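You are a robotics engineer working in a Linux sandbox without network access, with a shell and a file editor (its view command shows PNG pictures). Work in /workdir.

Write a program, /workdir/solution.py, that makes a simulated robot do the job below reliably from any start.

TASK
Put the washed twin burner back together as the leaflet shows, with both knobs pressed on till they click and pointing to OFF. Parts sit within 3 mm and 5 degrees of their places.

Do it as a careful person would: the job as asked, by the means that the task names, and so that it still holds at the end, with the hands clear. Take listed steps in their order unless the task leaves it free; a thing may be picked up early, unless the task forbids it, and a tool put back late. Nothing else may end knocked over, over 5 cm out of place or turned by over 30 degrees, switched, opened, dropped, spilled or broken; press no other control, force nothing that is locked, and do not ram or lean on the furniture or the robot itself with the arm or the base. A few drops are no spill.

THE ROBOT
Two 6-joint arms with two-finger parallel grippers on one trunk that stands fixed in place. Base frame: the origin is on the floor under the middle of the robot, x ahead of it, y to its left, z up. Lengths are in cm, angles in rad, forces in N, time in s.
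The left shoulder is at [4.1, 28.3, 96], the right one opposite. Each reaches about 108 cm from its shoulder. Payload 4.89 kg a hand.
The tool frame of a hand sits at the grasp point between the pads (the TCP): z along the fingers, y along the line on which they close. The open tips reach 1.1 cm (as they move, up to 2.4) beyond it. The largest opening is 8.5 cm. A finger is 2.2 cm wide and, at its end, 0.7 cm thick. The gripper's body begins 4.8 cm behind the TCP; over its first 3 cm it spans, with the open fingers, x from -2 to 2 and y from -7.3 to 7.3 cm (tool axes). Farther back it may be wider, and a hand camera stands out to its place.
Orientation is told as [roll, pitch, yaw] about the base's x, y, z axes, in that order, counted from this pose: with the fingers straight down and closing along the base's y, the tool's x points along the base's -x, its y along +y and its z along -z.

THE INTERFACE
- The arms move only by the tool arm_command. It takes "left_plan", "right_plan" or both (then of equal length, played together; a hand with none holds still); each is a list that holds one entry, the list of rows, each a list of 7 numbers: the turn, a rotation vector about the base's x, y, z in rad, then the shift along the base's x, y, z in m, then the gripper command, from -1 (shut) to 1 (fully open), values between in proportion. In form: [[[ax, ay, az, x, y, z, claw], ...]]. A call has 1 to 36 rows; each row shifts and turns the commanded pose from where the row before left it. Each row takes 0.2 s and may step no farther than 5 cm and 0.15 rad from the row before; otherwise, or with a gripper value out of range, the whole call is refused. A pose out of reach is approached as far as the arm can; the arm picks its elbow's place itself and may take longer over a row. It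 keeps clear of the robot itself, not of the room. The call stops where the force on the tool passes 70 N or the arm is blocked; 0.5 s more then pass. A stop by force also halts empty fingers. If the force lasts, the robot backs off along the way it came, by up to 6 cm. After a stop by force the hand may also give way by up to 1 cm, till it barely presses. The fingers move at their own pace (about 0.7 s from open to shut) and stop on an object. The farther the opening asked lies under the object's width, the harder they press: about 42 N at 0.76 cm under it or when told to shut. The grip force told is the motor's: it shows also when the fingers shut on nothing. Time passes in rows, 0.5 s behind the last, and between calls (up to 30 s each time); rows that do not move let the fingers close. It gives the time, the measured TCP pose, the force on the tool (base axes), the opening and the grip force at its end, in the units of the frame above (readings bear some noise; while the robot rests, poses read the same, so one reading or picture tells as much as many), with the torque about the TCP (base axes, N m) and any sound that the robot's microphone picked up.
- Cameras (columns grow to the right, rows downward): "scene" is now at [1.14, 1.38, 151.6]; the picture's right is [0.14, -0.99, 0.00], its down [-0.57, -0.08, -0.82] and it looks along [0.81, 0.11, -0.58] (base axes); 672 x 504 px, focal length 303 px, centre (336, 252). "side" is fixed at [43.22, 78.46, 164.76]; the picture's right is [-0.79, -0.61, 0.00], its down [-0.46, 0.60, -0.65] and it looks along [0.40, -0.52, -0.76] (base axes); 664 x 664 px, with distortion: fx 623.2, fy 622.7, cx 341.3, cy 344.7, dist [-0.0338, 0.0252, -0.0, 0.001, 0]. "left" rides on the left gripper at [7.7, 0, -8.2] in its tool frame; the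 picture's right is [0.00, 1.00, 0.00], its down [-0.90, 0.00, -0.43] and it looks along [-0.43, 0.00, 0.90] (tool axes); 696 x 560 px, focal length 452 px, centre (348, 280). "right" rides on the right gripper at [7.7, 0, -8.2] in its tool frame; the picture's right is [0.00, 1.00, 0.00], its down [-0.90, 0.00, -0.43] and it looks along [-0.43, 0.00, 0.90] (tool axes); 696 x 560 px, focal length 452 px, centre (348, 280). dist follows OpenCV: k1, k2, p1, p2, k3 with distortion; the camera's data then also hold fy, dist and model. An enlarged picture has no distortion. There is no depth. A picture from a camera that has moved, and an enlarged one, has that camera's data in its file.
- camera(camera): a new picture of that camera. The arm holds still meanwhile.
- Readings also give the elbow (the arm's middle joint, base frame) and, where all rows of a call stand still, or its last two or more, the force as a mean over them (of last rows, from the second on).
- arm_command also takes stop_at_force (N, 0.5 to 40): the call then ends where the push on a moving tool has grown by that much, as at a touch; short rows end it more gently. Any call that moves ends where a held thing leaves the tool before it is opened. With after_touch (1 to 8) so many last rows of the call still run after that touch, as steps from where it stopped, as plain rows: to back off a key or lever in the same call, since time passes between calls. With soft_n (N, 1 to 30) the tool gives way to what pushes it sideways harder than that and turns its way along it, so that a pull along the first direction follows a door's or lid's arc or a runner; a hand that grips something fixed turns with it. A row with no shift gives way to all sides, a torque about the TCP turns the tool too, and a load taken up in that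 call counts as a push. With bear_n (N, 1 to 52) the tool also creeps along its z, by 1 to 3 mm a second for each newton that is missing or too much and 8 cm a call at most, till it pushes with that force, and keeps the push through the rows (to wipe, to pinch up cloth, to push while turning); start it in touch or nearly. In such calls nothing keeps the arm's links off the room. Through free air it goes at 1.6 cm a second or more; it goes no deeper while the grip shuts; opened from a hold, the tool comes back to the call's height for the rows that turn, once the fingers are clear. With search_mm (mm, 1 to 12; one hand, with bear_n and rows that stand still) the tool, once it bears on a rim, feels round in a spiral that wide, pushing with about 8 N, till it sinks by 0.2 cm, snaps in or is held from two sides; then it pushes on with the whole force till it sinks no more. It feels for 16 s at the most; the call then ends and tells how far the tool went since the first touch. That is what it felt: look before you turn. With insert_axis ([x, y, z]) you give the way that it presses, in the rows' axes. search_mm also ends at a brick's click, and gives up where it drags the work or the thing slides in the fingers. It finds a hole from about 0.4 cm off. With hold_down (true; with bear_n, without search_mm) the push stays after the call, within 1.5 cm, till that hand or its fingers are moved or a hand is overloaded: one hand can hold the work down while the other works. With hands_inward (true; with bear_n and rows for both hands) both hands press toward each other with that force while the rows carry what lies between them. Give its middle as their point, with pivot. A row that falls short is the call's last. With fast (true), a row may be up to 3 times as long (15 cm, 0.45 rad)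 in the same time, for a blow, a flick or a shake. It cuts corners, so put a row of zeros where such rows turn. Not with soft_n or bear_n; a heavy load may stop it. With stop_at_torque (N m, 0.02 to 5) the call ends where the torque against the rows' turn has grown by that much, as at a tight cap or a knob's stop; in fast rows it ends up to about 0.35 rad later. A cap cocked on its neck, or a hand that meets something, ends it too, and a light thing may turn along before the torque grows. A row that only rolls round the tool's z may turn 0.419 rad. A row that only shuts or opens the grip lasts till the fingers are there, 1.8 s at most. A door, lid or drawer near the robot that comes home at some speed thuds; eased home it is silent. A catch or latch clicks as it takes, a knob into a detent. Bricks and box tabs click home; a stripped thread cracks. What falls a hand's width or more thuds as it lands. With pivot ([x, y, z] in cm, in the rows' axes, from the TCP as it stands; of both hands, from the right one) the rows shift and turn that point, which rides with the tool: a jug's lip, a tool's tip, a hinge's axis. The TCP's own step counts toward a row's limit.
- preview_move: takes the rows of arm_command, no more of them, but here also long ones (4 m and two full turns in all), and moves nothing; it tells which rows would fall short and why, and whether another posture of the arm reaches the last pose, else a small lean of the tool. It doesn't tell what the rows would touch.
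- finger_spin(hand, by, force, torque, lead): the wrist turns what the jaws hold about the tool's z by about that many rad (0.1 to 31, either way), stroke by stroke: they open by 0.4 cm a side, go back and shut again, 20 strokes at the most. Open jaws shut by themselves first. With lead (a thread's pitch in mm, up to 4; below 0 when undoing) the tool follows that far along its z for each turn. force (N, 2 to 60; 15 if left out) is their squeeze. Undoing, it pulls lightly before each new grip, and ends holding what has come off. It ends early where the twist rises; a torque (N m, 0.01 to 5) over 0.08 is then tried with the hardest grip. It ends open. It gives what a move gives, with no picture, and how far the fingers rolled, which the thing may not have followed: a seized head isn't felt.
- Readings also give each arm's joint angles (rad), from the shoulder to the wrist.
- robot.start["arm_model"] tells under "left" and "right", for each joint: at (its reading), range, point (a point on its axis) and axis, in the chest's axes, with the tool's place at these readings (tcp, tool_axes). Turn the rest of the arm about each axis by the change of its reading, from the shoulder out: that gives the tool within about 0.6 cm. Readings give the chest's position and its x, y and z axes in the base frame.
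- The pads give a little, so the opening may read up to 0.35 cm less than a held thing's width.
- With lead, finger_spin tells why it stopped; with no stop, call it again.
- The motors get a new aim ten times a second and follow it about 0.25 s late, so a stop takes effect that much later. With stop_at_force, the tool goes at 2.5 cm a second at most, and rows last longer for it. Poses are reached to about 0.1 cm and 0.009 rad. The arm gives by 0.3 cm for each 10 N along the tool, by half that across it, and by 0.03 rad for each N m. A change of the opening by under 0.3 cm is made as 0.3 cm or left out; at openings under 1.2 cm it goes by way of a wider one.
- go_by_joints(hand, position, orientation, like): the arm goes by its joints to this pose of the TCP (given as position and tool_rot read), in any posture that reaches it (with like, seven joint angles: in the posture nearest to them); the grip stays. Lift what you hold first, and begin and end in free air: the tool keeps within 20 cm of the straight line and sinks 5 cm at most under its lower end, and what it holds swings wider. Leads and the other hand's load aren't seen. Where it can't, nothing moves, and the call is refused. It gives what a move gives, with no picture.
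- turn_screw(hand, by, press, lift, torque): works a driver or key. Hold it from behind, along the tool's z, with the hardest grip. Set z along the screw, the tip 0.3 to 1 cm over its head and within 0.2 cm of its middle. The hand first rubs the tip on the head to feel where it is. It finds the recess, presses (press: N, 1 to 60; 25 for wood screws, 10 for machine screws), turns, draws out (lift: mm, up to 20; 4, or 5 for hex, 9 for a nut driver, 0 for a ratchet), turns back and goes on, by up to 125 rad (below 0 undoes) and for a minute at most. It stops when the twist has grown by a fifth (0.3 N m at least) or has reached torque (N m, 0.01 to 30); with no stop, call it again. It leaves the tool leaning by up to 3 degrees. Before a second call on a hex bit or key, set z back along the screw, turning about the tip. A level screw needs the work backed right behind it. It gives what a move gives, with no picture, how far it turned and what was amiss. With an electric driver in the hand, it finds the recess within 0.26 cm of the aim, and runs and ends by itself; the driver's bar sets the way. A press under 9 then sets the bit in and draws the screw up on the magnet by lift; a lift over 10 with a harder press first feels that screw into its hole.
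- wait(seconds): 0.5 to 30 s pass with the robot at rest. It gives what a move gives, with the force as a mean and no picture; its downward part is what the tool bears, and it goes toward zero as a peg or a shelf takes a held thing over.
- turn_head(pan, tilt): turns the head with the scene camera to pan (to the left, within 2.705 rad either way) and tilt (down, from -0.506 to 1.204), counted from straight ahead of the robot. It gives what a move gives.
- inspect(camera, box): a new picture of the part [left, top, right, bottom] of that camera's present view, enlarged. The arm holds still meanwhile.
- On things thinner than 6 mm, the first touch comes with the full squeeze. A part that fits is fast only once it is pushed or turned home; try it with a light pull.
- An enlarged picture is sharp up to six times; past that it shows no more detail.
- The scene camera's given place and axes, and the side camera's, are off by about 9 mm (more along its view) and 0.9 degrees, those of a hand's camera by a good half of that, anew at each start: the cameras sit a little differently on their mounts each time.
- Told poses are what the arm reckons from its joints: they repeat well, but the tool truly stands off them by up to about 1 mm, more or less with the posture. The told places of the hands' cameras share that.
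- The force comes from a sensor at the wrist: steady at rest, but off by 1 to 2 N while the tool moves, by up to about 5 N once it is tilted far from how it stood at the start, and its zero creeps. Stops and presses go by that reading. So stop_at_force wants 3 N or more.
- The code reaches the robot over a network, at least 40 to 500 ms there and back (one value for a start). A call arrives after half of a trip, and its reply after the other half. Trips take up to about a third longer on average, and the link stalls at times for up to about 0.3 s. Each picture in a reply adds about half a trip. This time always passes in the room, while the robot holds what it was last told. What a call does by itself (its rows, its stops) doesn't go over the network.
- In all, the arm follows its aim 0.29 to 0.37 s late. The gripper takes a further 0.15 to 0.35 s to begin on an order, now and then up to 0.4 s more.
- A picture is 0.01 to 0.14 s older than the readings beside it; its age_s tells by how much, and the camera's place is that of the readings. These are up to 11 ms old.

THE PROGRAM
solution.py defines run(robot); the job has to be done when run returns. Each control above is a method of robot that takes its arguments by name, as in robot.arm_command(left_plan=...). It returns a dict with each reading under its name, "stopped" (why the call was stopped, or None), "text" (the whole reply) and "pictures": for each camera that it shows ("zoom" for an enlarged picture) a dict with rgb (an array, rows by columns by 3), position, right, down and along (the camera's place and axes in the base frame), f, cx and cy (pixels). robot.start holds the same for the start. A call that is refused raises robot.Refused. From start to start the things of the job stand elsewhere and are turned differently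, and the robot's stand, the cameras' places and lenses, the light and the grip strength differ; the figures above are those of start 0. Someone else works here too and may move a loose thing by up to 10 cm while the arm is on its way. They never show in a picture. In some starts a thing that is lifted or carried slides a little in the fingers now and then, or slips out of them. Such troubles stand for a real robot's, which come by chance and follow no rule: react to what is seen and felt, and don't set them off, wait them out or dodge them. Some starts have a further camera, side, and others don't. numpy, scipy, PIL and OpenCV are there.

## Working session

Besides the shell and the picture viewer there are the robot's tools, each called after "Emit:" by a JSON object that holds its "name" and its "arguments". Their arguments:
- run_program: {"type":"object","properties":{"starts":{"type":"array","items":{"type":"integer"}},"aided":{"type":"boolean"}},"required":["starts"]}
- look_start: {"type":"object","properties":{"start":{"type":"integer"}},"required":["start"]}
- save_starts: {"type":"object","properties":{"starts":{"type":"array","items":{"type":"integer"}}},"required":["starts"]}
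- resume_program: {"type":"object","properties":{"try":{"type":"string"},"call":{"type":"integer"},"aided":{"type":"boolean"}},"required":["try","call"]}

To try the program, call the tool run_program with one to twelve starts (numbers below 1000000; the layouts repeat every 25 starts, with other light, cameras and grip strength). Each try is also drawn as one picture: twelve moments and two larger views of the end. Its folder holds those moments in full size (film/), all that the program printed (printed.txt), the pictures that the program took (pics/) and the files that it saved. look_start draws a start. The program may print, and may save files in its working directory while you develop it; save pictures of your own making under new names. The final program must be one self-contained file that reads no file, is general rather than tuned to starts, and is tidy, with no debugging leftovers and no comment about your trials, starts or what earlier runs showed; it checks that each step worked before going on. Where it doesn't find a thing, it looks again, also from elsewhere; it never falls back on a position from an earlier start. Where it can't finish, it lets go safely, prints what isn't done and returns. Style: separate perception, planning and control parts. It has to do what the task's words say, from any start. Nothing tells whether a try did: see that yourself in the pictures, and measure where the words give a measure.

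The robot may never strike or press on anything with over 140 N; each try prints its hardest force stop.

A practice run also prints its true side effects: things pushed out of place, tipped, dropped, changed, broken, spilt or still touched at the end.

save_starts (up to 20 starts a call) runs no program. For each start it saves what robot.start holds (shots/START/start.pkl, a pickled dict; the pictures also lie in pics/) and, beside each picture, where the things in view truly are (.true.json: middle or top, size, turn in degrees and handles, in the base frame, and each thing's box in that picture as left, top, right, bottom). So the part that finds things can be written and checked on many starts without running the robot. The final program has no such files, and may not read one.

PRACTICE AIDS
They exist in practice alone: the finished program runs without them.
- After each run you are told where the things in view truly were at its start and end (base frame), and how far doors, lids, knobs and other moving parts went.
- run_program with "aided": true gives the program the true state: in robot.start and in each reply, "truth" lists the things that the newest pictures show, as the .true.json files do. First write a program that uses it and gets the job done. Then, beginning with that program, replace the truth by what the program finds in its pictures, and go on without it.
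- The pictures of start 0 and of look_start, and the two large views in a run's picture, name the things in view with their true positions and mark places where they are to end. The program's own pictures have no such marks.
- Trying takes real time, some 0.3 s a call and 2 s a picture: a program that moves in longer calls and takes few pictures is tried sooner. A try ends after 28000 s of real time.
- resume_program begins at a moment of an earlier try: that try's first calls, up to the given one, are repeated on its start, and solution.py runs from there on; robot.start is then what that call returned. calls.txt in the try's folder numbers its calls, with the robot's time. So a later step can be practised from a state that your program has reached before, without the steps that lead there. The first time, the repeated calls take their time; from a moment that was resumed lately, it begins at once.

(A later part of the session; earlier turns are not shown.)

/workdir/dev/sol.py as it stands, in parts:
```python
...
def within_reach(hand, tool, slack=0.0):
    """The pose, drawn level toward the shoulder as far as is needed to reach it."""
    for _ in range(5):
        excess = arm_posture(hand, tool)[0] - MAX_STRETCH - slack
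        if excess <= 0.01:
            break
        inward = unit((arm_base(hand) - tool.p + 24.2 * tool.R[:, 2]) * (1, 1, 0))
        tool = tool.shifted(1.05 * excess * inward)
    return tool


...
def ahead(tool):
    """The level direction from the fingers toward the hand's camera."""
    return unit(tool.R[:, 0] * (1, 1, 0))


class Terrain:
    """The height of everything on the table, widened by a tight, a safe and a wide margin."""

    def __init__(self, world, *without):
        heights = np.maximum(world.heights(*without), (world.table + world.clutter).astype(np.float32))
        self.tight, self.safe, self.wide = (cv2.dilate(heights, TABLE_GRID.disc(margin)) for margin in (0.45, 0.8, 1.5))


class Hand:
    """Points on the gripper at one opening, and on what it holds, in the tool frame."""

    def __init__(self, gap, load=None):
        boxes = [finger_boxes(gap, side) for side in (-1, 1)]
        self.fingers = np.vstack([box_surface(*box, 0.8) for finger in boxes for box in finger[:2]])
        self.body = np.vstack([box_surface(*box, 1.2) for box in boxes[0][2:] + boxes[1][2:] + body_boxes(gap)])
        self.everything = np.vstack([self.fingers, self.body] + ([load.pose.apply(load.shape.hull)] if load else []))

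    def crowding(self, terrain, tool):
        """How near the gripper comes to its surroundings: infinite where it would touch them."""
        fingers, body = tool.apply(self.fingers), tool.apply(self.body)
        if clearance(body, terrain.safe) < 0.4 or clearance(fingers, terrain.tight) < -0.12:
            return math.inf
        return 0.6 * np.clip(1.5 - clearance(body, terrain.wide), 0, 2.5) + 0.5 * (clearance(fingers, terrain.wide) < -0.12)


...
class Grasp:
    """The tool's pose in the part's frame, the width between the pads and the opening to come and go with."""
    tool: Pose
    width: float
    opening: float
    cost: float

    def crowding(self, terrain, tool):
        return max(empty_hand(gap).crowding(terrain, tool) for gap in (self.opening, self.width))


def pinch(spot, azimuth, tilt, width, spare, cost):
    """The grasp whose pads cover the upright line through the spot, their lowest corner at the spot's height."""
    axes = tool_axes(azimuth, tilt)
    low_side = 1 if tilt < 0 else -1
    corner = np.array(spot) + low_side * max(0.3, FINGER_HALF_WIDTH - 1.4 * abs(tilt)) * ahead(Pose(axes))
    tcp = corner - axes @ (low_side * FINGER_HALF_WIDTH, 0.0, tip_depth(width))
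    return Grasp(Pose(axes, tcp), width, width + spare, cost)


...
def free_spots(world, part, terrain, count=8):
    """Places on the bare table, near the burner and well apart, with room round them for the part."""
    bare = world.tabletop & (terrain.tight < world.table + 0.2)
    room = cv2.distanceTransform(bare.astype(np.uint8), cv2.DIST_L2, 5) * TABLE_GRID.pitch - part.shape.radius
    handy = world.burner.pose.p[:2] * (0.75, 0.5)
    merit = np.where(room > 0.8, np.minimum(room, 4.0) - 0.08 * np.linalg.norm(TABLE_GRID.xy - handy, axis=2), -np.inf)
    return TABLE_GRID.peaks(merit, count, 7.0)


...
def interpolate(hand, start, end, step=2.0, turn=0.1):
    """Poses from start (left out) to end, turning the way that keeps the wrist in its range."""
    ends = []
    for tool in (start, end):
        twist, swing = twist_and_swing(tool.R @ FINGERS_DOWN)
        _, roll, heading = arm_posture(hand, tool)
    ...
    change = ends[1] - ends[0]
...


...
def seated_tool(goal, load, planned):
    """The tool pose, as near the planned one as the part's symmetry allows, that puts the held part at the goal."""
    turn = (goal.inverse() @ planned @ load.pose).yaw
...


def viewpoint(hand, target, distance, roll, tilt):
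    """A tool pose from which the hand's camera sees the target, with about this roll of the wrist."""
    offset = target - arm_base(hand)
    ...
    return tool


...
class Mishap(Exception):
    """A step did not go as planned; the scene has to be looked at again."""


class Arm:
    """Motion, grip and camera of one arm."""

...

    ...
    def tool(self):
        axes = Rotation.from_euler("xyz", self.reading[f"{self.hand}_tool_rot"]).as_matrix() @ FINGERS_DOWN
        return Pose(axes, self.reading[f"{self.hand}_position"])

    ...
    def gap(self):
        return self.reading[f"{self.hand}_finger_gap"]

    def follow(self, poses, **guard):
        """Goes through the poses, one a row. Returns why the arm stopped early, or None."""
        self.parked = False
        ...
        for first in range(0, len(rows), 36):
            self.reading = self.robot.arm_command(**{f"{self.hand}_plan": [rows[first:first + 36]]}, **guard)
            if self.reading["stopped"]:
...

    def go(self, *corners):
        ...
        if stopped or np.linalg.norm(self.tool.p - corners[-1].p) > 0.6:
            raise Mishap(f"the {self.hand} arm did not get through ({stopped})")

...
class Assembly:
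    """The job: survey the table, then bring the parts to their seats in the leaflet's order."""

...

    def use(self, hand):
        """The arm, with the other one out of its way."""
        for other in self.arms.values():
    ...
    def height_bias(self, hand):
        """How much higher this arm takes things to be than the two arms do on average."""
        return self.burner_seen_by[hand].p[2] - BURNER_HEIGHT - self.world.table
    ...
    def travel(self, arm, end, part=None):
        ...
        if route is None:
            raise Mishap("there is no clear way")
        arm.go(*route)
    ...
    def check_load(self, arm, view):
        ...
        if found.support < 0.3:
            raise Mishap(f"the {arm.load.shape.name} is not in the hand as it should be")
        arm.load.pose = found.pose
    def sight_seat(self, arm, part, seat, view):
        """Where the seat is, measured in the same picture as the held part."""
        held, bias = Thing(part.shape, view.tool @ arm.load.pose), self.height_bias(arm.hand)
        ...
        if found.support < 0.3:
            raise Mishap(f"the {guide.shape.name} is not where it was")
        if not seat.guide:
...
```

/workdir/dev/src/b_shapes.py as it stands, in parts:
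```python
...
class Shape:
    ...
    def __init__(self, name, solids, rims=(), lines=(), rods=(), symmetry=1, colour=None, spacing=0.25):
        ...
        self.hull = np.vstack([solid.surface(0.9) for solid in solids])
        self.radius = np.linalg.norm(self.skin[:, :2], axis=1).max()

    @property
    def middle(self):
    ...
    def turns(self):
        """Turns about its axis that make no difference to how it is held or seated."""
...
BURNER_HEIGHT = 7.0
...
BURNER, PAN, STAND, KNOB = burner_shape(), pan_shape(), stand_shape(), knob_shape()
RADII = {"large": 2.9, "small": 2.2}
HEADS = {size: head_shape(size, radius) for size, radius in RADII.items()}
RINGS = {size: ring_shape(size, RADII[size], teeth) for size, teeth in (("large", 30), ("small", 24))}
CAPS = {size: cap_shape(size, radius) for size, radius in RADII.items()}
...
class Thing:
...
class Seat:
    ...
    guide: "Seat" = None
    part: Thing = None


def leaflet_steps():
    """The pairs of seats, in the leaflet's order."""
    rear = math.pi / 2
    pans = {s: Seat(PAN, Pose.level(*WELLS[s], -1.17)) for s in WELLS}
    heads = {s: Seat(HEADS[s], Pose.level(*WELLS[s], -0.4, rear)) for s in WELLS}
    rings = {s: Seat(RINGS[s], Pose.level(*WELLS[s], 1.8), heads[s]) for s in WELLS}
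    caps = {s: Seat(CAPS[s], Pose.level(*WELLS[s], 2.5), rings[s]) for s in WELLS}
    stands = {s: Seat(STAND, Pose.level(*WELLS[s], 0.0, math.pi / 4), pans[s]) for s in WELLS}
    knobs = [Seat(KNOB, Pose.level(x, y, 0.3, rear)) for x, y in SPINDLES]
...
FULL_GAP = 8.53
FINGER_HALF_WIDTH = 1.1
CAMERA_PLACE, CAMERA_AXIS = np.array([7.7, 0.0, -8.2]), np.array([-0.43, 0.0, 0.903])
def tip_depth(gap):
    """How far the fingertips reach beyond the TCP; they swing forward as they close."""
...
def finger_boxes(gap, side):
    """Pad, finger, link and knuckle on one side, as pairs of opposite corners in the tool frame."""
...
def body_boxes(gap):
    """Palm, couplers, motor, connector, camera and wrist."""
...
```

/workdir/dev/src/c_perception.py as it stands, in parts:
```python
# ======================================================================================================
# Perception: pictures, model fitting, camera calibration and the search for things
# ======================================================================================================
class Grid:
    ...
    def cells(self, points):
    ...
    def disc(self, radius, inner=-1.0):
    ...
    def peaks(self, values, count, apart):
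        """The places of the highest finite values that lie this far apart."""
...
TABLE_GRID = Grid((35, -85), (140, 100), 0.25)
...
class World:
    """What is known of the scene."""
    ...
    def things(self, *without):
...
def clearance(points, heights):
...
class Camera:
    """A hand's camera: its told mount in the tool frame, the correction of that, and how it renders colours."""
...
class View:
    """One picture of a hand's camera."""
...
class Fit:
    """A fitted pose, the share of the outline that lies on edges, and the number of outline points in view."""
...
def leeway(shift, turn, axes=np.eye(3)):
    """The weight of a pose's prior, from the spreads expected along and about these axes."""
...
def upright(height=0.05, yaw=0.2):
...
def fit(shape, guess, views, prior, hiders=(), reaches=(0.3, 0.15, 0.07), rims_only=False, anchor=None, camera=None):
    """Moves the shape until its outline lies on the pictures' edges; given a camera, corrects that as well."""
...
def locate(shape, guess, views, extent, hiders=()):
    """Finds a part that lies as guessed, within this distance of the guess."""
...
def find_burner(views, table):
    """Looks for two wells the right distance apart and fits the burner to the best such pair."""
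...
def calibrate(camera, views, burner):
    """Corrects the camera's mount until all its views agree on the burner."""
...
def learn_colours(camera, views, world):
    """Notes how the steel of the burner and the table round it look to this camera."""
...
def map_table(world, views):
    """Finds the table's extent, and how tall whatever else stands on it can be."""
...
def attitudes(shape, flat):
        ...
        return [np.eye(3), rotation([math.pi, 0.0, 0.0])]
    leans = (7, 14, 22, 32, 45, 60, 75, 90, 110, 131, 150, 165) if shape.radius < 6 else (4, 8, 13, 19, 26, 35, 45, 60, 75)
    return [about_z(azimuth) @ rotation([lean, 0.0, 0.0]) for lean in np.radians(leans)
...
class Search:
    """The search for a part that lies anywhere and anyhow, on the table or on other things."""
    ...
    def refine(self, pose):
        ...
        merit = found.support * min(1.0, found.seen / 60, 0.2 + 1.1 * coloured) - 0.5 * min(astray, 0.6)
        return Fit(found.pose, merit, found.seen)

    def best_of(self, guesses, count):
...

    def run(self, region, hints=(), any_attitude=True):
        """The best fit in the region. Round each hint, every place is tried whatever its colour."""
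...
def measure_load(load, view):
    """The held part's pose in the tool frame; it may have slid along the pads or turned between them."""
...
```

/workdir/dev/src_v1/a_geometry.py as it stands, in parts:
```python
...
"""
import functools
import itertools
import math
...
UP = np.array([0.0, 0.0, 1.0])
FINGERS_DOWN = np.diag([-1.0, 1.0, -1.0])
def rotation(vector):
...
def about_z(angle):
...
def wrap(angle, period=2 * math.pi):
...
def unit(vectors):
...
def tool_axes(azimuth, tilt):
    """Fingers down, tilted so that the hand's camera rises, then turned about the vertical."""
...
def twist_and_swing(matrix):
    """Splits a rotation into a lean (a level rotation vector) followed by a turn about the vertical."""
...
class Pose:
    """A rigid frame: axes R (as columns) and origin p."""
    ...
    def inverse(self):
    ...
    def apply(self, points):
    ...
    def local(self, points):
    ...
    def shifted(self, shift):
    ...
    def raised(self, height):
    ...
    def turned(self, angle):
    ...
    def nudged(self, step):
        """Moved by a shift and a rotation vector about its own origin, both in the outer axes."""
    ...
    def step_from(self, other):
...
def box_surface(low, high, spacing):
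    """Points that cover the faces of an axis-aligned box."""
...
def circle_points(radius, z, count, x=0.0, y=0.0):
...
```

View /workdir/view/m.png

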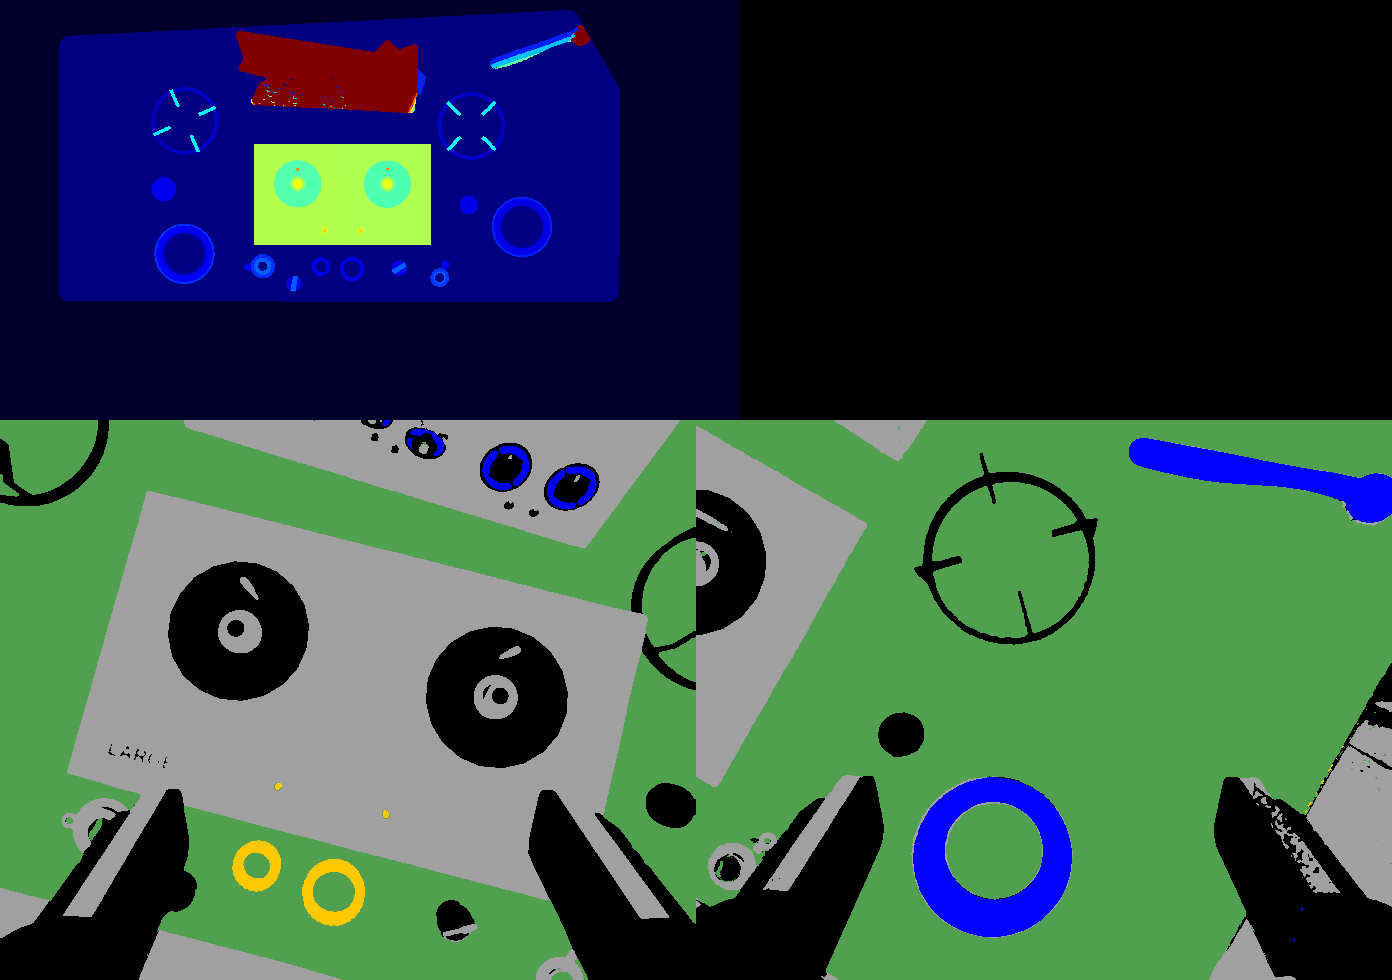

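```bash
cd /workdir/dev; cat > src/d_planning.py <<'E'

# ======================================================================================================
# Planning: reach, clearance, grasps and routes
# ======================================================================================================

SIDES = {"left": 1, "right": -1}
MAX_STRETCH = 80.6
MAX_ROLL = 2.99
WRIST_OFFSET, WRIST_LINK, WRIST_TO_TCP = 13.4, 10.0, 24.2
WRIST_HOUSING = np.vstack([circle_points(5.5 * math.sin(angle), -5.5 * math.cos(angle), 8) for angle in (0.3, 0.8, 1.3)])


def arm_base(hand):
    return np.array([6.0, 42.0 * SIDES[hand], 96.0])


def arm_posture(hand, tool):
    """For a tool pose: the stretch from shoulder to wrist, the wrist's roll, the arm's heading and the wrist's link."""
    x, y, z = tool.p - WRIST_TO_TCP * tool.R[:, 2] - arm_base(hand)
    heading = math.atan2(y, x) + SIDES[hand] * math.asin(min(1.0, WRIST_OFFSET / math.hypot(x, y)))
    forward = np.array([math.cos(heading), math.sin(heading), 0.0])
    pitch = math.atan2(tool.R[:, 2] @ forward, -tool.R[2, 2])
    link = math.cos(pitch) * forward + math.sin(pitch) * UP
    stretch = math.hypot(x * forward[0] + y * forward[1] - WRIST_LINK * math.cos(pitch), z - WRIST_LINK * math.sin(pitch))
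    return stretch, math.atan2(-link @ tool.R[:, 1], -link @ tool.R[:, 0]), heading, link


def wrist_points(hand, tool):
    """Points on the undersides of the wrist's joints."""
    _, _, heading, link = arm_posture(hand, tool)
    last = tool.p - WRIST_TO_TCP * tool.R[:, 2]
    middle, outward = last - WRIST_LINK * link, about_z(heading)[:, 1] * SIDES[hand] * WRIST_OFFSET
    return (np.array([last, middle, middle + outward / 2, middle + outward])[:, None] + WRIST_HOUSING).reshape(-1, 3)


def within_reach(hand, tool, slack=0.0):
    """The pose, drawn level toward the shoulder as far as is needed to reach it."""
    for _ in range(5):
        excess = arm_posture(hand, tool)[0] - MAX_STRETCH - slack
        if excess <= 0.01:
            break
        inward = unit((arm_base(hand) - tool.p + WRIST_TO_TCP * tool.R[:, 2]) * (1, 1, 0))
        tool = tool.shifted(1.05 * excess * inward)
    return tool


def strain(hand, tool):
    """How near a pose is to the arm's limits: small when easy, infinite when out of reach."""
    stretch, roll = arm_posture(hand, tool)[:2]
    if stretch > MAX_STRETCH or abs(roll) > MAX_ROLL:
        return math.inf
    return 0.15 * max(0.0, stretch - 77.0) + 2.5 * max(0.0, abs(roll) - 2.7) + 0.05 * abs(roll)


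def ahead(tool):
    """The level direction from the fingers toward the hand's camera."""
    return unit(tool.R[:, 0] * (1, 1, 0))


class Terrain:
    """The height of everything on the table, widened by a tight, a safe and a wide margin."""

    def __init__(self, world, *without):
        heights = np.maximum(world.heights(*without), (world.table + world.clutter).astype(np.float32))
        self.tight, self.safe, self.wide = (cv2.dilate(heights, TABLE_GRID.disc(margin)) for margin in (0.45, 0.8, 1.5))


class Hand:
    """Points on the gripper at one opening, and on what it holds, in the tool frame."""

    def __init__(self, gap, load=None):
        boxes = [finger_boxes(gap, side) for side in (-1, 1)]
        self.fingers = np.vstack([box_surface(*box, 0.8) for finger in boxes for box in finger[:2]])
        self.body = np.vstack([box_surface(*box, 1.2) for box in boxes[0][2:] + boxes[1][2:] + body_boxes(gap)])
        self.load = load.pose.apply(load.shape.hull) if load else np.zeros((0, 3))

    def everything(self, hand, tool):
        return np.vstack([tool.apply(np.vstack([self.fingers, self.body, self.load])), wrist_points(hand, tool)])

    def crowding(self, hand, tool, terrain):
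        """How near the gripper and the wrist come to their surroundings: infinite where they would touch them."""
        fingers, body = tool.apply(self.fingers), np.vstack([tool.apply(self.body), wrist_points(hand, tool)])
        if clearance(body, terrain.safe) < 0.4 or clearance(fingers, terrain.tight) < -0.12:
            return math.inf
        return 0.6 * np.clip(1.5 - clearance(body, terrain.wide), 0, 2.5) + 0.5 * (clearance(fingers, terrain.wide) < -0.12)


@functools.lru_cache(maxsize=None)
def empty_hand(gap):
    return Hand(gap)


@dataclass
class Grasp:
    """The tool's pose in the part's frame, the width between the pads and the opening to come and go with."""
    tool: Pose
    width: float
    opening: float
    cost: float

    def effort(self, hand, tool, terrain, limit=math.inf):
        """The cost of having the hand here in this grasp; infinite if that is not possible or not under the limit."""
        cost = strain(hand, tool) + 6.0 * tool.R[2, 1] ** 2
        if cost < limit:
            cost += strain(hand, tool.raised(LIFT)) - strain(hand, tool)
        if cost < limit and abs(tool.R[2, 1]) < 0.5 and tool.R[2, 2] < -0.2:
            return cost + max(empty_hand(gap).crowding(hand, tool, terrain) for gap in (self.opening, self.width))
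        return math.inf


def pinch(spot, azimuth, tilt, width, spare, cost):
    """The grasp whose pads cover the upright line through the spot, their lowest corner at the spot's height."""
    axes = tool_axes(azimuth, tilt)
    low_side = 1 if tilt < 0 else -1
    beyond = max(0.3, FINGER_HALF_WIDTH - 1.4 * abs(tilt), 0.45 * abs(tilt))
    corner = np.array(spot) + low_side * beyond * ahead(Pose(axes))
    tcp = corner - axes @ (low_side * FINGER_HALF_WIDTH, 0.0, tip_depth(width))
    return Grasp(Pose(axes, tcp), width, width + spare, cost)


def grasp_table():
    """The ways to hold each part for seating it. A tilt of 0.45 lets the hand's camera look straight down."""
    tilts = {tilt: abs(tilt - 0.45) + 5.0 * (tilt - 0.45) ** 2 for tilt in (0, 0.15, 0.3, 0.38, 0.45, 0.52, 0.6, 0.68, 0.76)}
    table = {
        PAN: [pinch((0, side * 7.3, 1.45), 0.0, tilt, 0.2, 1.5, 8.0 * tilt) for side in (-1, 1) for tilt in (0, 0.12, 0.24)],
        STAND: [pinch((5.7, 0, 3.2), azimuth, side * tilt, 0.6, 2.0, cost + extra)
                for azimuth, side, extra in ((0.0, 1, 0.0), (math.pi, -1, 1.2)) for tilt, cost in tilts.items()],
        KNOB: [pinch((0, 0, 0.18), base + offset, tilt, 3.6, 1.6, cost + 0.1 * abs(offset))
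               for base in (0.0, math.pi) for offset in np.linspace(-1.0, 1.0, 15) for tilt, cost in tilts.items()],
    }
    for size, radius in RADII.items():
        clear_of_eye = [base + offset for base in (0.0, math.pi) for offset in np.linspace(-0.7, 0.7, 9)]
        for shape, height, azimuths in ((HEADS[size], 0.7, clear_of_eye), (RINGS[size], 0.18, [0]), (CAPS[size], 0.6, [0])):
            table[shape] = [pinch((0, 0, height), azimuth, tilt, 2 * radius, 1.6, cost)
                            for azimuth in azimuths for tilt, cost in tilts.items()]
    return table


GRASPS = grasp_table()
LIFT = 6.0


@dataclass
class Transfer:
    """One pick and place, with the tool's pose at either end. Unless direct, it leaves the part on the table."""
    hand: str
    grasp: Grasp
    pick: Pose
    place: Pose
    cost: float
    direct: bool = False


def cheapest(transfers):
    return min((t for t in transfers if t and t.cost < math.inf), key=lambda t: t.cost, default=None)


def stances(shape, pose, terrain, keys=None):
    """For each hand and grasp that can hold the part at this pose, the easiest tool pose: (cost, tool)."""
    found = {}
    for hand, i in itertools.product(SIDES, range(len(GRASPS[shape]))) if keys is None else keys:
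        least = math.inf
        for angle in shape.turns():
            tool = pose.turned(angle) @ GRASPS[shape][i].tool
            cost = GRASPS[shape][i].effort(hand, tool, terrain, least)
            if cost < least:
                least, found[hand, i] = cost, (cost, tool)
    return found


def link_stances(shape, picks, places):
    return cheapest(Transfer(hand, GRASPS[shape][i], picks[hand, i][1], places[hand, i][1],
                             GRASPS[shape][i].cost + picks[hand, i][0] + places[hand, i][0])
                    for hand, i in picks if (hand, i) in places)


def free_spots(world, part, terrain, count=8):
    """Places on the bare table, near the burner and well apart, with room round them for the part."""
    bare = world.tabletop & (terrain.tight < world.table + 0.2)
    room = cv2.distanceTransform(bare.astype(np.uint8), cv2.DIST_L2, 5) * TABLE_GRID.pitch - part.shape.radius
    handy = world.burner.pose.p[:2] * (0.75, 0.5)
    merit = np.where(room > 0.8, np.minimum(room, 4.0) - 0.08 * np.linalg.norm(TABLE_GRID.xy - handy, axis=2), -np.inf)
    return TABLE_GRID.peaks(merit, count, 7.0)


def plan_relay(world, part, picks, places, terrain):
    """A transfer to a spot on the table from which a second one leads to the goal."""
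    shape, options = part.shape, []
    keys = {key for found in (picks, places)
            for key in sorted(found, key=lambda k: found[k][0] + GRASPS[shape][k[1]].cost)[:40]}
    yaws = np.arange(0, 2 * math.pi / shape.symmetry, math.pi / 6) if shape.keyed else [0.0]
    for (x, y), yaw in itertools.product(free_spots(world, part, terrain), yaws):
        between = stances(shape, Pose.level(x, y, world.table, yaw), terrain, keys)
        first, second = link_stances(shape, picks, between), link_stances(shape, between, places)
        if first and second:
            options.append(dataclasses.replace(first, cost=5.0 + first.cost + second.cost))
    return cheapest(options)


def rough_picks(part, terrain):
    """Ways to take a small part across its level diameter, whichever way up it lies: the easiest at each slant."""
    hull, axis, width = part.pose.apply(part.shape.hull), part.pose.R[:, 2], 2 * part.shape.waist.outer
    deepest, found = min(0.8, part.middle[2] - hull[:, 2].min() - 0.18), {}
    for azimuth in math.atan2(axis[1], axis[0]) + np.arange(36) * math.pi / 18:
        across = about_z(azimuth)[:, 1]
        if abs(across @ axis) > 0.2 or np.ptp(hull @ across) > width + 0.15 + 2.0 * abs(across @ axis):
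            continue
        for hand, tilt, depth in itertools.product(SIDES, np.arange(-0.75, 1.1, 0.15), {deepest, min(deepest, 0.25)}):
            grasp = pinch(part.middle - depth * UP, azimuth, tilt, width, 1.6, deepest - depth + 2.0 * abs(across @ axis))
            cost = grasp.cost + grasp.effort(hand, grasp.tool, terrain)
            key = hand, round(math.atan2(axis @ grasp.tool.R[:, 0], axis @ grasp.tool.R[:, 2]) / 0.15)
            held = dataclasses.replace(grasp, tool=part.pose.inverse() @ grasp.tool)
            found[key] = cheapest([found.get(key), Transfer(hand, held, grasp.tool, grasp.tool, cost)])
    return [transfer for transfer in found.values() if transfer]


def releases(part, grasp):
    """The best tilts at which to let go of a roughly held part: (cost, tilt, the tool's height over the table).

    Best is a lean from which the part drops upright. Failing that, it is set down the way it lay.
    """
    shape, load, options = part.shape, Thing(part.shape, grasp.tool.inverse()), []
    gripper = Hand(grasp.width, load)
    tipping = math.atan2(shape.waist.outer, shape.skin[:, 2].mean() - shape.waist.bottom) - 0.2
    for tilt in np.arange(-1.0, 1.3, 0.1):
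        tool = Pose(tool_axes(0.0, tilt))
        height = max(-tool.apply(gripper.load)[:, 2].min(), 0.1 - tool.apply(gripper.fingers)[:, 2].min())
        if tool.apply(gripper.body)[:, 2].min() + height > 0.7:
            lean = (tool @ load.pose).lean
            options.append((3.0 * lean if lean < tipping else 12.0 + 3.0 * abs(lean - part.pose.lean), tilt, height))
    return sorted(options)[:3]


def plan_righting(world, part, terrain):
    """A transfer that leaves an overturned or badly placed small part upright on the table."""
    picks = [(pick, releases(part, pick.grasp)) for pick in rough_picks(part, terrain)]
    picks.sort(key=lambda entry: entry[0].cost + entry[1][0][0])
    spots, best = free_spots(world, part, terrain, 12), None
    for pick, ways in picks:
        middle = pick.grasp.tool.local(part.shape.middle)
        for (cost, tilt, height), (rank, spot) in itertools.product(ways, enumerate(spots)):
            cost += 20.0 + pick.cost + 0.1 * rank
            for azimuth in np.arange(24) * math.pi / 12 if best is None or cost < best.cost else []:
                axes = tool_axes(azimuth, tilt)
                tool = Pose(axes, np.append(spot - (axes @ middle)[:2], world.table + height))
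                effort = pick.grasp.effort(pick.hand, tool, terrain)
                best = cheapest([best, dataclasses.replace(pick, place=tool, cost=cost + effort)])
    return best


def plan_transfer(world, part, goal):
    """The transfer that takes the part to the goal, or else the first of several; None if there is no way."""
    shape, terrain = part.shape, Terrain(world, part)
    picks = stances(shape, part.pose, terrain) if part.pose.lean < (0.45 if shape.small else 1.0) else {}
    places = stances(shape, goal, terrain) if picks else {}
    transfer = link_stances(shape, picks, places)
    if transfer:
        return dataclasses.replace(transfer, direct=True)
    transfer = plan_relay(world, part, picks, places, terrain) if places else None
    return transfer or (plan_righting(world, part, terrain) if shape.small else None)


def interpolate(hand, start, end, step=2.5, turn=0.13):
    """Poses from start (left out) to end, turning the way that keeps the wrist in its range."""
    ends = []
    for tool in (start, end):
        twist, swing = twist_and_swing(tool.R @ FINGERS_DOWN)
        _, roll, heading, _ = arm_posture(hand, tool)
        ends.append(np.array([*tool.p, heading + roll + wrap(twist - heading - roll), *swing]))
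    change = ends[1] - ends[0]
    count = max(1, math.ceil(max(np.linalg.norm(change[:3]) / step, np.linalg.norm(change[3:]) / turn)))
    samples = [ends[0] + change * (i + 1) / count for i in range(count)]
    return [Pose(about_z(s[3]) @ rotation(s[4:]) @ FINGERS_DOWN, s[:3]) for s in samples]


def terraced(heights):
    """The heights, raised to a few levels that climb to the highest one and come down from it."""
    levels = np.minimum(np.maximum.accumulate(heights), np.maximum.accumulate(heights[::-1])[::-1])
    for level in sorted(set(levels), reverse=True):
        if level in levels:
            levels[(levels < level) & (levels > level - 2.0)] = level
    return levels


def plan_route(hand, start, end, gripper, terrain, floor, margin):
    """Poses that lead to the end, above the floor only where something has to be cleared; None if there is no way."""
    def at(tool, height):
        return within_reach(hand, tool.raised(height - tool.p[2]), slack=0.4)

    inward, best = np.array([min(start.p[0], end.p[0]), 0.0, 0.0]), (math.inf, None, None)
    for detour in [[]] + [[Pose(tool.R, tool.p * (0, 1, 1) + inward - (back, 0, 0))] for tool in (start, end) for back in (0, 10)]:
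        corners = [start] + detour + [end]
        way = [start] + [tool for a, b in zip(corners, corners[1:]) for tool in interpolate(hand, a, b)]
        levels = np.full(len(way), floor)
        for _ in range(4):
            lack = np.array([margin - clearance(gripper.everything(hand, at(*entry)), terrain.wide) for entry in zip(way, levels)])
            if lack.max() < 0.05:
                best = min(best, (levels.max() + 4.0 * len(detour), way, levels), key=lambda option: option[0])
                break
            levels = terraced(levels + np.maximum(lack, 0.0))
        if best[0] < max(start.p[2], end.p[2]) + 5.0:
            break
    _, way, levels = best
    if way is None:
        return None
    poses = [start]
    for here, onward, level in zip(way, way[1:], np.maximum(levels[:-1], levels[1:])):
        if abs(poses[-1].p[2] - level) > 0.05:
            poses += poses[-1:] + interpolate(hand, poses[-1], at(here, level)) + [at(here, level)]
        poses.append(at(onward, level))
    return poses[1:] + poses[-1:] + interpolate(hand, poses[-1], end)


def seated_tool(goal, load, planned):
    """The tool pose, as near the planned one as the part's symmetry allows, that puts the held part at the goal."""
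    turn = (goal.inverse() @ planned @ load.pose).yaw
    if load.shape.keyed:
        turn -= wrap(turn, 2 * math.pi / load.shape.symmetry)
    return goal.turned(turn) @ load.pose.inverse()


def viewpoint(hand, target, distance, roll, tilt):
    """A tool pose from which the hand's camera sees the target, with about this roll of the wrist."""
    offset = target - arm_base(hand)
    azimuth = math.atan2(offset[1], offset[0]) + 0.17 * SIDES[hand] + roll
    for _ in range(3):
        axes = tool_axes(azimuth, tilt)
        tool = within_reach(hand, Pose(axes, target - axes @ (CAMERA_PLACE + distance * CAMERA_AXIS)))
        azimuth += wrap(roll - arm_posture(hand, tool)[1])
    return tool
E
cat > src/e_control.py <<'E'

# ======================================================================================================
# Control
# ======================================================================================================


class Mishap(Exception):
    """A step did not go as planned; the scene has to be looked at again."""


class GivingUp(Exception):
    """The job cannot be finished."""


class Arm:
    """Motion, grip and camera of one arm."""

    def __init__(self, robot, hand):
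        self.robot, self.hand, self.reading = robot, hand, robot.start
        self.claw, self.load, self.least_gap, self.parked, self.sounds = 1.0, None, 0.0, False, []
        self.camera = Camera(robot.start["pictures"][hand], self.tool)
        self.aim = self.tool

    @property
    def tool(self):
        axes = Rotation.from_euler("xyz", self.reading[f"{self.hand}_tool_rot"]).as_matrix() @ FINGERS_DOWN
        return Pose(axes, self.reading[f"{self.hand}_position"])

    @property
    def gap(self):
        return self.reading[f"{self.hand}_finger_gap"]

    def follow(self, poses, **guard):
        """Goes through the poses, one a row. Returns why the arm stopped early, or None."""
        self.parked = False
        for first in range(0, len(poses), 36):
            chunk = poses[first:first + 36]
            steps = [b.step_from(a) for a, b in zip([self.aim] + chunk, chunk)]
            rows = [[*map(float, step[3:]), *map(float, step[:3] / 100), self.claw] for step in steps]
            try:
                self.reading = self.robot.arm_command(**{f"{self.hand}_plan": [rows]}, **guard)
            except self.robot.Refused as refusal:
                raise Mishap(f"the {self.hand} arm refused a move ({refusal})") from refusal
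            stopped = self.reading["stopped"]
            self.aim = self.tool if stopped or "bear_n" in guard else chunk[-1]
            self.sounds += [line for line in self.reading["text"].splitlines() if "heard" in line]
            if self.load and (self.gap < self.least_gap or "left the tool" in (stopped or "")):
                name, self.load = self.load.shape.name, None
                raise Mishap(f"the {name} slipped out of the fingers")
            if stopped:
                return stopped
        return None

    def fly(self, poses):
        """Goes through the poses in free air."""
        stopped = self.follow(poses + poses[-1:])
        if stopped or np.linalg.norm(self.tool.p - poses[-1].p) > 0.7:
            self.aim = self.tool
            raise Mishap(f"the {self.hand} arm did not get through ({stopped})")
        if len(poses) > 6:
            self.aim = self.aim.nudged(0.3 * self.tool.step_from(self.aim))

    def go(self, *corners):
        """Goes straight from corner to corner, pausing at each."""
        poses = [self.aim]
        for corner in corners:
            leg = interpolate(self.hand, poses[-1], corner, 2.5 if self.load else 4.0)
            poses += [within_reach(self.hand, tool, slack=0.6) for tool in leg[:-1]] + [corner, corner]
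        self.fly(poses[1:-1])

    def settle(self, tool):
        """Goes to the pose and takes out the error that the arm leaves at the middle of its load."""
        self.go(tool)
        for _ in range(4):
            error = (tool.apply(self.load.middle) - self.tool.apply(self.load.middle)) * (1, 1, 0)
            if np.linalg.norm(error) < 0.03:
                break
            self.go(self.aim.shifted(0.8 * error))

    def feel_down(self, height, force=5.0):
        """Sinks to this height, slowly at the end, unless it meets something. Returns what is left of the way."""
        depth = max(0.05, self.tool.p[2] - height)
        brisk = max(0.0, depth - 2.6)
        depths = list(np.linspace(0, brisk, int(math.ceil(brisk / 0.5)) + 1)[1:])
        depths += list(np.linspace(brisk, depth, int(math.ceil((depth - brisk) / 0.2)) + 1)[1:])
        self.follow([self.aim.raised(-d) for d in depths], stop_at_force=force)
        return self.tool.p[2] - height

    def feel_round(self):
        """Bearing on a rim, feels round in a spiral until the load sinks in."""
        self.follow([self.aim] * 4, bear_n=8.0, search_mm=4.0, insert_axis=[0.0, 0.0, -1.0])

    def set_gap(self, gap):
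        self.claw = float(np.clip(2 * gap / FULL_GAP - 1, -1.0, 1.0))
        self.follow([self.aim] * 4)

    def let_go(self, opening):
        self.load = None
        self.set_gap(opening)
        self.go(self.tool.raised(1.5), within_reach(self.hand, self.tool.raised(LIFT)))

    def look(self):
        return View(self.robot.camera(camera=self.hand)["pictures"][self.hand], self.camera, self.gap)

    def park(self):
        if not self.parked:
            rest = Pose(FINGERS_DOWN, (52.0, 50.0 * SIDES[self.hand], 110.0))
            self.go(within_reach(self.hand, self.tool.raised(max(0.0, 103.0 - self.tool.p[2]))), rest)
            self.parked = True


class Assembly:
    """The job: survey the table, then bring the parts to their seats in the leaflet's order."""
    ATTEMPTS = 9

    def __init__(self, robot):
        self.arms = {hand: Arm(robot, hand) for hand in SIDES}
        self.world = World()
        self.steps = leaflet_steps()
        self.seats = [seat for step in self.steps for seat in step]
        self.burner_seen_by = {}

    # ---- moving about

    def use(self, hand):
        """The arm, with the other one out of its way."""
        for other in self.arms.values():
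            if other.hand != hand:
                other.park()
        return self.arms[hand]

    def travel(self, arm, end):
        """Goes to the pose, or as low over it as is safe. A load is carried low, so that it cannot fall far."""
        terrain, margin = Terrain(self.world), 1.0 if arm.load else 2.0
        gripper = Hand(arm.gap if arm.load else FULL_GAP * (arm.claw + 1) / 2, arm.load)
        for _ in range(2):
            end = within_reach(arm.hand, end, slack=0.4)
            end = end.raised(max(0.0, 0.8 - clearance(gripper.everything(arm.hand, end), terrain.safe)))
        floor = (min if arm.load else max)(arm.aim.p[2], end.p[2])
        route = plan_route(arm.hand, arm.aim, end, gripper, terrain, floor, margin)
        if route is None:
            raise Mishap("there is no clear way")
        arm.fly(route)

    # ---- looking

    def look_from(self, arm, target, distance, roll, tilt):
        tool = viewpoint(arm.hand, np.array(target, float), distance, roll, tilt)
        arm.claw = 1.0
        if self.world.tabletop.any():
            self.travel(arm, tool)
        else:
            arm.go(tool)
        return arm.look()

    def look_round(self, arm, target, distance):
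        """Views of a place from three sides."""
        side = math.copysign(1.0, arm_posture(arm.hand, arm.tool)[1])
        return [self.look_from(arm, target, distance, side * roll, tilt) for roll, tilt in ((2.7, 0.7), (2.3, 0.2), (0.7, 0.25))]

    def look_everywhere(self):
        views = []
        for hand, side in SIDES.items():
            for x, y, roll, tilt in ((-20, 10, 0.5, 0.35), (-15, 45, 2.0, 0.4), (15, 48, 2.6, 0.6), (20, 22, 2.6, 0.45),
                                     (18, 5, 1.0, 0.55), (-2, 28, 1.0, 0.3)):
                target = self.world.burner.pose.p + (x, side * y, -BURNER_HEIGHT)
                views.append(self.look_from(self.use(hand), target, 42.0, side * roll, tilt))
        return views

    def survey(self):
        """Finds the burner, calibrates both cameras on it, and finds the parts and what else is on the table."""
        world, views = self.world, []
        for hand, side in SIDES.items():
            arm = self.use(hand)
            own = [self.look_from(arm, (85.0, 8.0 + 8.0 * side, world.table), 50.0, 0.0, 0.1)]
            if world.burner is None:
                world.burner = Thing(BURNER, find_burner(own, world.table).pose)
                world.table = world.burner.pose.p[2] - BURNER_HEIGHT
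            centre = world.burner.pose.p
            for shift, distance, roll, tilt in (((-8, 4, 0), 36, -1.4, 0.3), ((0, 0, 0), 38, -2.7, 0.5), ((-3, 8, 0), 21, -2.5, 0.6),
                                                ((-8, 4, 0), 30, 1.2, 0.2), ((2, 8, 0), 32, 2.7, 0.45)):
                own.append(self.look_from(arm, centre + np.multiply(shift, (1, side, 1)), distance, roll * side, tilt))
            world.burner.pose = self.burner_seen_by[hand] = calibrate(arm.camera, own, world.burner.pose).pose
            world.table = np.mean([pose.p[2] for pose in self.burner_seen_by.values()]) - BURNER_HEIGHT
            learn_colours(arm.camera, own, world)
            for shift, distance, roll, tilt in (((8, 42, -7), 44, 2.6, 0.45), ((-18, 40, -7), 42, 0.0, 0.4)):
                own.append(self.look_from(arm, centre + np.multiply(shift, (1, side, 1)), distance, roll * side, tilt))
            views += own
        self.find_parts(views)
        if len(world.parts) < len(self.seats):
            self.find_parts(views + self.look_everywhere())

    def find_parts(self, views):
        world = self.world
        world.parts = []
        map_table(world, views)
        for seat in self.seats:
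            found = Search(seat.shape, views, world).run(world.tabletop & (world.heights() < world.table + 3.0), leaning=False)
            if found.support > Search.CONVINCING:
                world.parts.append(Thing(seat.shape, found.pose))
        map_table(world, views)

    def seek(self, arm, shape, near):
        """Looks for a part whose place is not known: round the last known one first, then everywhere."""
        world, views = self.world, []

        def search_round(place, distance):
            place = np.append(place[:2], world.heights()[TABLE_GRID.cells(place)] + 1.0)
            views.extend(self.look_round(arm, place, distance))
            return Search(shape, views, world).run(np.linalg.norm(TABLE_GRID.xy - place[:2], axis=2) < 0.5 * distance, [place])

        found = search_round(near, 30.0)
        if found.support < Search.PLAUSIBLE:
            views += self.look_everywhere()
            found = Search(shape, views, world).run(world.tabletop)
        if found.support < Search.CONVINCING + 0.15 and found.seen:
            arm = self.use("left" if found.pose.p[1] > 0 else "right")
            found = search_round(found.pose.p, 21.0)
        if found.support < Search.PLAUSIBLE:
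            raise GivingUp(f"the {shape.name} cannot be found")
        part = Thing(shape, found.pose)
        world.parts.append(part)
        for seat in self.open_seats():
            if seat.holds(part, world.burner.pose):
                seat.part = part

    def height_bias(self, hand):
        """How much higher this arm takes things to be than the two arms do on average."""
        return self.burner_seen_by[hand].p[2] - BURNER_HEIGHT - self.world.table

    def check_load(self, arm, view):
        found = measure_load(arm.load, view)
        if found.support < 0.3:
            raise Mishap(f"the {arm.load.shape.name} is not in the hand as it should be")
        arm.load.pose = found.pose

    def sight_seat(self, arm, seat, view):
        """Where the seat is, measured in the same picture as the held part."""
        held, bias = Thing(seat.shape, view.tool @ arm.load.pose), self.height_bias(arm.hand)
        guide = seat.guide.part if seat.guide else self.world.burner
        guess = guide.pose.raised(bias) if seat.guide else self.burner_seen_by[arm.hand]
        found = fit(guide.shape, guess, [view], leeway((0.3, 0.3, 0.03), (0.001, 0.001, 0.1 if seat.guide else 0.002)),
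                    self.world.things(guide) + [held])
        if found.support < 0.3:
            raise Mishap(f"the {guide.shape.name} is not where it was")
        if not seat.guide:
            return found.pose @ seat.place
        goal = self.burner_seen_by[arm.hand] @ seat.place
        return goal.shifted((found.pose.p - goal.p) * (1, 1, 0))

    # ---- handling parts

    def pick(self, arm, part, transfer):
        shape, grasp, others = part.shape, transfer.grasp, self.world.things(part)
        arm.claw = 2 * grasp.opening / FULL_GAP - 1
        self.travel(arm, transfer.pick.raised(LIFT))
        above = locate(shape, part.pose.raised(self.height_bias(arm.hand)), [arm.look()], 1.5, others)
        if above.support < 0.4:
            raise Mishap(f"the {shape.name} is not where it was")
        turn = wrap(above.pose.yaw - part.pose.yaw) if shape.keyed and part.pose.lean < 0.45 else 0.0
        tool = Pose(about_z(turn), above.pose.apply(shape.middle)) @ transfer.pick.shifted(-part.middle)
        arm.go(within_reach(arm.hand, tool.raised(arm.tool.p[2] - tool.p[2] - 0.3), slack=0.6), tool.raised(LIFT - 1.0))
        if arm.feel_down(tool.p[2]) > 0.3:
            raise Mishap(f"the fingers met something over the {shape.name}")
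        close = locate(shape, above.pose, [arm.look()], 0.6, others)
        if close.support < 0.25 or np.linalg.norm(close.pose.p - above.pose.p) > 0.45:
            raise Mishap(f"the {shape.name} has moved")
        arm.set_gap(0.0)
        if arm.gap < 0.1 or abs(arm.gap - grasp.width) > 0.45:
            raise Mishap(f"the {shape.name} is not between the fingers")
        arm.load, arm.least_gap = Thing(shape, arm.tool.inverse() @ close.pose), max(0.1, arm.gap - 0.8)
        self.world.parts.remove(part)

    def set_down(self, arm, tool, opening):
        self.travel(arm, tool)
        arm.feel_down(tool.p[2] + self.height_bias(arm.hand) - 0.1)
        arm.let_go(opening)

    def insert(self, arm, tool):
        """Lowers the held part into its seat, where the tool is to end at this pose."""
        held = (tool @ arm.load.pose).apply(arm.load.shape.hull)
        arm.settle(tool.raised(0.3 - clearance(held, Terrain(self.world).tight)))
        left = arm.feel_down(tool.p[2])
        if arm.load.shape is KNOB and left < 1.15:
            arm.sounds.clear()
            arm.feel_down(tool.p[2] - 1.4, force=32.0)
            if not any("snap" in sound or "click" in sound for sound in arm.sounds):
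                raise Mishap("the knob did not click")
            arm.go(arm.aim.raised(tool.p[2] - arm.aim.p[2]))
        elif left > 0.3:
            arm.feel_round()
            if arm.tool.p[2] - tool.p[2] > 0.3:
                raise Mishap(f"the {arm.load.shape.name} does not go down")
            arm.settle(tool.raised(0.15))
            arm.feel_down(tool.p[2])

    def put_in_seat(self, arm, transfer, seat):
        shape, bias = seat.shape, self.height_bias(arm.hand)
        stand_off = min(7.0, 2 * shape.waist.outer) * ahead(transfer.place)
        self.travel(arm, transfer.place.raised(2.4).shifted(-stand_off))
        view = arm.look()
        self.check_load(arm, view)
        goal = self.sight_seat(arm, seat, view)
        self.travel(arm, seated_tool(goal, arm.load, transfer.place))
        self.check_load(arm, arm.look())
        self.insert(arm, seated_tool(goal, arm.load, transfer.place))
        released = arm.tool @ arm.load.pose
        arm.let_go(transfer.grasp.opening)
        found = fit(shape, Pose.level(*released.p[:2], goal.p[2], released.yaw), [arm.look()],
                    leeway((0.5, 0.5, 0.2), (0.04, 0.04, 0.1)), self.world.things())
        if found.support < 0.4 or not seat.holds(Thing(shape, found.pose), goal @ seat.place.inverse()):
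            raise Mishap(f"the {shape.name} does not sit right")
        seat.part = Thing(shape, Pose.level(*found.pose.p[:2], goal.p[2] - bias, found.pose.yaw))
        self.world.parts.append(seat.part)

    def carry_out(self, part, transfer, seat):
        """One transfer. Unless it ends with the part in its seat, the part is looked for afresh."""
        arm = self.use(transfer.hand)
        try:
            self.pick(arm, part, transfer)
            if transfer.direct:
                return self.put_in_seat(arm, transfer, seat)
            self.set_down(arm, transfer.place, transfer.grasp.opening)
        except Mishap as mishap:
            print(f"Looking again: {mishap}.")
            self.clear_hand(arm, transfer)
        near = (arm.tool @ transfer.grasp.tool.inverse()).p
        if part in self.world.parts:
            self.world.parts.remove(part)
        return self.seek(arm, part.shape, near)

    def clear_hand(self, arm, transfer):
        """Puts back what the hand still holds, and draws the open fingers out."""
        if arm.load:
            with contextlib.suppress(Mishap):
                return self.set_down(arm, transfer.pick, transfer.grasp.opening)
        return arm.let_go(transfer.grasp.opening)

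    # ---- the order of work

    def open_seats(self):
        """The empty seats of the first step that is not done."""
        return next(filter(None, ([seat for seat in step if not seat.part] for step in self.steps)), [])

    def choose(self, seats):
        """The part, its transfer and its seat to begin with, from the easiest pairing of parts and seats."""
        loose = [part for part in self.world.parts if all(seat.part is not part for seat in self.seats)]
        if seats[0].shape is not seats[-1].shape:
            seats = seats[:1]
        options = []
        for parts in itertools.permutations([part for part in loose if part.shape is seats[0].shape], len(seats)):
            goals = [self.world.burner.pose @ seat.place for seat in seats]
            plans = [plan_transfer(self.world, part, goal) for part, goal in zip(parts, goals)]
            effort = sum((plan.cost if plan else 100.0) + 0.03 * np.linalg.norm(part.pose.p - goal.p)
                         for part, plan, goal in zip(parts, plans, goals))
            options += [(effort, -part.pose.p[2], part, plan, seat) for part, plan, seat in zip(parts, plans, seats) if plan]
        if not options:
            raise GivingUp(f"there is no {seats[0].shape.name} that the hands can take")
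        return min(options, key=lambda option: option[:2])[2:]

    def run(self):
        self.survey()
        while self.open_seats():
            part, transfer, seat = self.choose(self.open_seats())
            seat.attempts += 1
            if seat.attempts > self.ATTEMPTS:
                raise GivingUp(f"the {seat.shape.name} does not get into its place")
            self.carry_out(part, transfer, seat)


def run(robot):
    job = Assembly(robot)
    try:
        job.run()
        print("The burner is assembled.")
    except (GivingUp, Mishap) as reason:
        print(f"Stopped: {reason}. Not in place: {', '.join(seat.shape.name for seat in job.seats if not seat.part)}.")
    for arm in job.arms.values():
        with contextlib.suppress(Mishap):
            arm.park()
E
python3 - <<'E'
p='/workdir/dev/src/a_geometry.py'; s=open(p).read()
s=s.replace("import functools\n","import contextlib\nimport dataclasses\nimport functools\n")
open(p,'w').write(s)
p='/workdir/dev/src/b_shapes.py'; s=open(p).read()
s=s.replace('''        self.radius = np.linalg.norm(self.skin[:, :2], axis=1).max()
''','''        self.radius = np.linalg.norm(self.skin[:, :2], axis=1).max()
        self.small = self.radius < 6.0
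''')
s=s.replace('''    part: Thing = None

''','''    part: Thing = None
    attempts: int = 0

    def holds(self, part, burner):
        """Whether the part sits here, with the burner at this pose."""
        offset = (burner @ self.place).inverse() @ part.pose
        turn = wrap(offset.yaw, 2 * math.pi / self.shape.symmetry) if self.shape.keyed else 0.0
        return (part.shape is self.shape and np.linalg.norm(offset.p[:2]) < 0.25 and abs(offset.p[2]) < 0.28
                and offset.lean < 0.06 and abs(turn) < 0.065)

''')
open(p,'w').write(s)
p='/workdir/dev/src/c_perception.py'; s=open(p).read()
s=s.replace("if shape.radius < 6 else","if shape.small else").replace("any_attitude","leaning")
s=s.replace('''        return Fit(found.pose, merit, found.seen)
''','''        return Fit(self.levelled(found.pose), merit, found.seen)

    def levelled(self, pose):
        """A pose that is all but level, made level and laid on what is right under it."""
        pole = math.copysign(1.0, pose.R[2, 2]) * UP
        if pose.R[:, 2] @ pole < math.cos(0.06 if self.shape.small else 0.025):
            return pose
        pose = Pose(rotation(np.cross(pose.R[:, 2], pole)) @ pose.R, pose.p)
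        gap = clearance(pose.apply(self.shape.hull), self.lowest)
        return pose.raised(-gap) if abs(gap) < 0.35 else pose
''')
open(p,'w').write(s)
E
cat plan_test.py
```

```text
import sys,json,glob,time; sys.path.insert(0,'/workdir/dev')
t0=time.time()
from sol import *
print('import',time.time()-t0)
exec(open('/workdir/dev/truthlib.py').read())
def layout(n):
    seen=[]
    for k in (n,n+25):
      for f in glob.glob(f'/workdir/shots/{k}/pics/*.true.json') if k==n else []:
        for t in json.load(open(f))['things']:
            if not any(t['name']==u['name'] and t['centre']==u['centre'] for u in seen): seen.append(t)
    w=World(); w.table=74.; th=[x for x in map(truth_thing,seen) if x]
    w.burner=[t for t in th if t.shape is BURNER][0]; w.parts=[t for t in th if t.shape is not BURNER]
    xy=TABLE_GRID.xy; w.tabletop=(xy[...,0]>58)&(xy[...,0]<125)&(xy[...,1]>-48)&(xy[...,1]<78)
    return w
if __name__=='__main__':
  for n in range(25):
    w=layout(n); out=[]; t0=time.time()
    for step in leaflet_steps():
        for seat in step:
            goal=w.burner.pose@seat.place
            c=[p for p in w.parts if p.shape is seat.shape and not any(s.part is p for s in step)]
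            if not c: out.append('--'); continue
            p=min(c,key=lambda p:np.linalg.norm(p.pose.p-goal.p)) if seat is step[1] or len(c)==1 else (max if goal.p[1]>w.burner.pose.p[1] else min)(c,key=lambda p:p.pose.p[1])
            r=plan_transfer(w,p,goal)
            if r is None: out.append('NONE')
            else:
                tr,g,cost=r; tilt=math.acos(-tr.pick.R[2,2])
                out.append(f"{tr.hand[0].upper()}{tilt:.2f}{'*' if g is not goal else ''}/{cost:.1f}"[:].replace('0.','.'))
            p.pose=goal; seat.part=p
    print(n,len(w.parts),' '.join(out),f'{time.time()-t0:.0f}s',flush=True)
```

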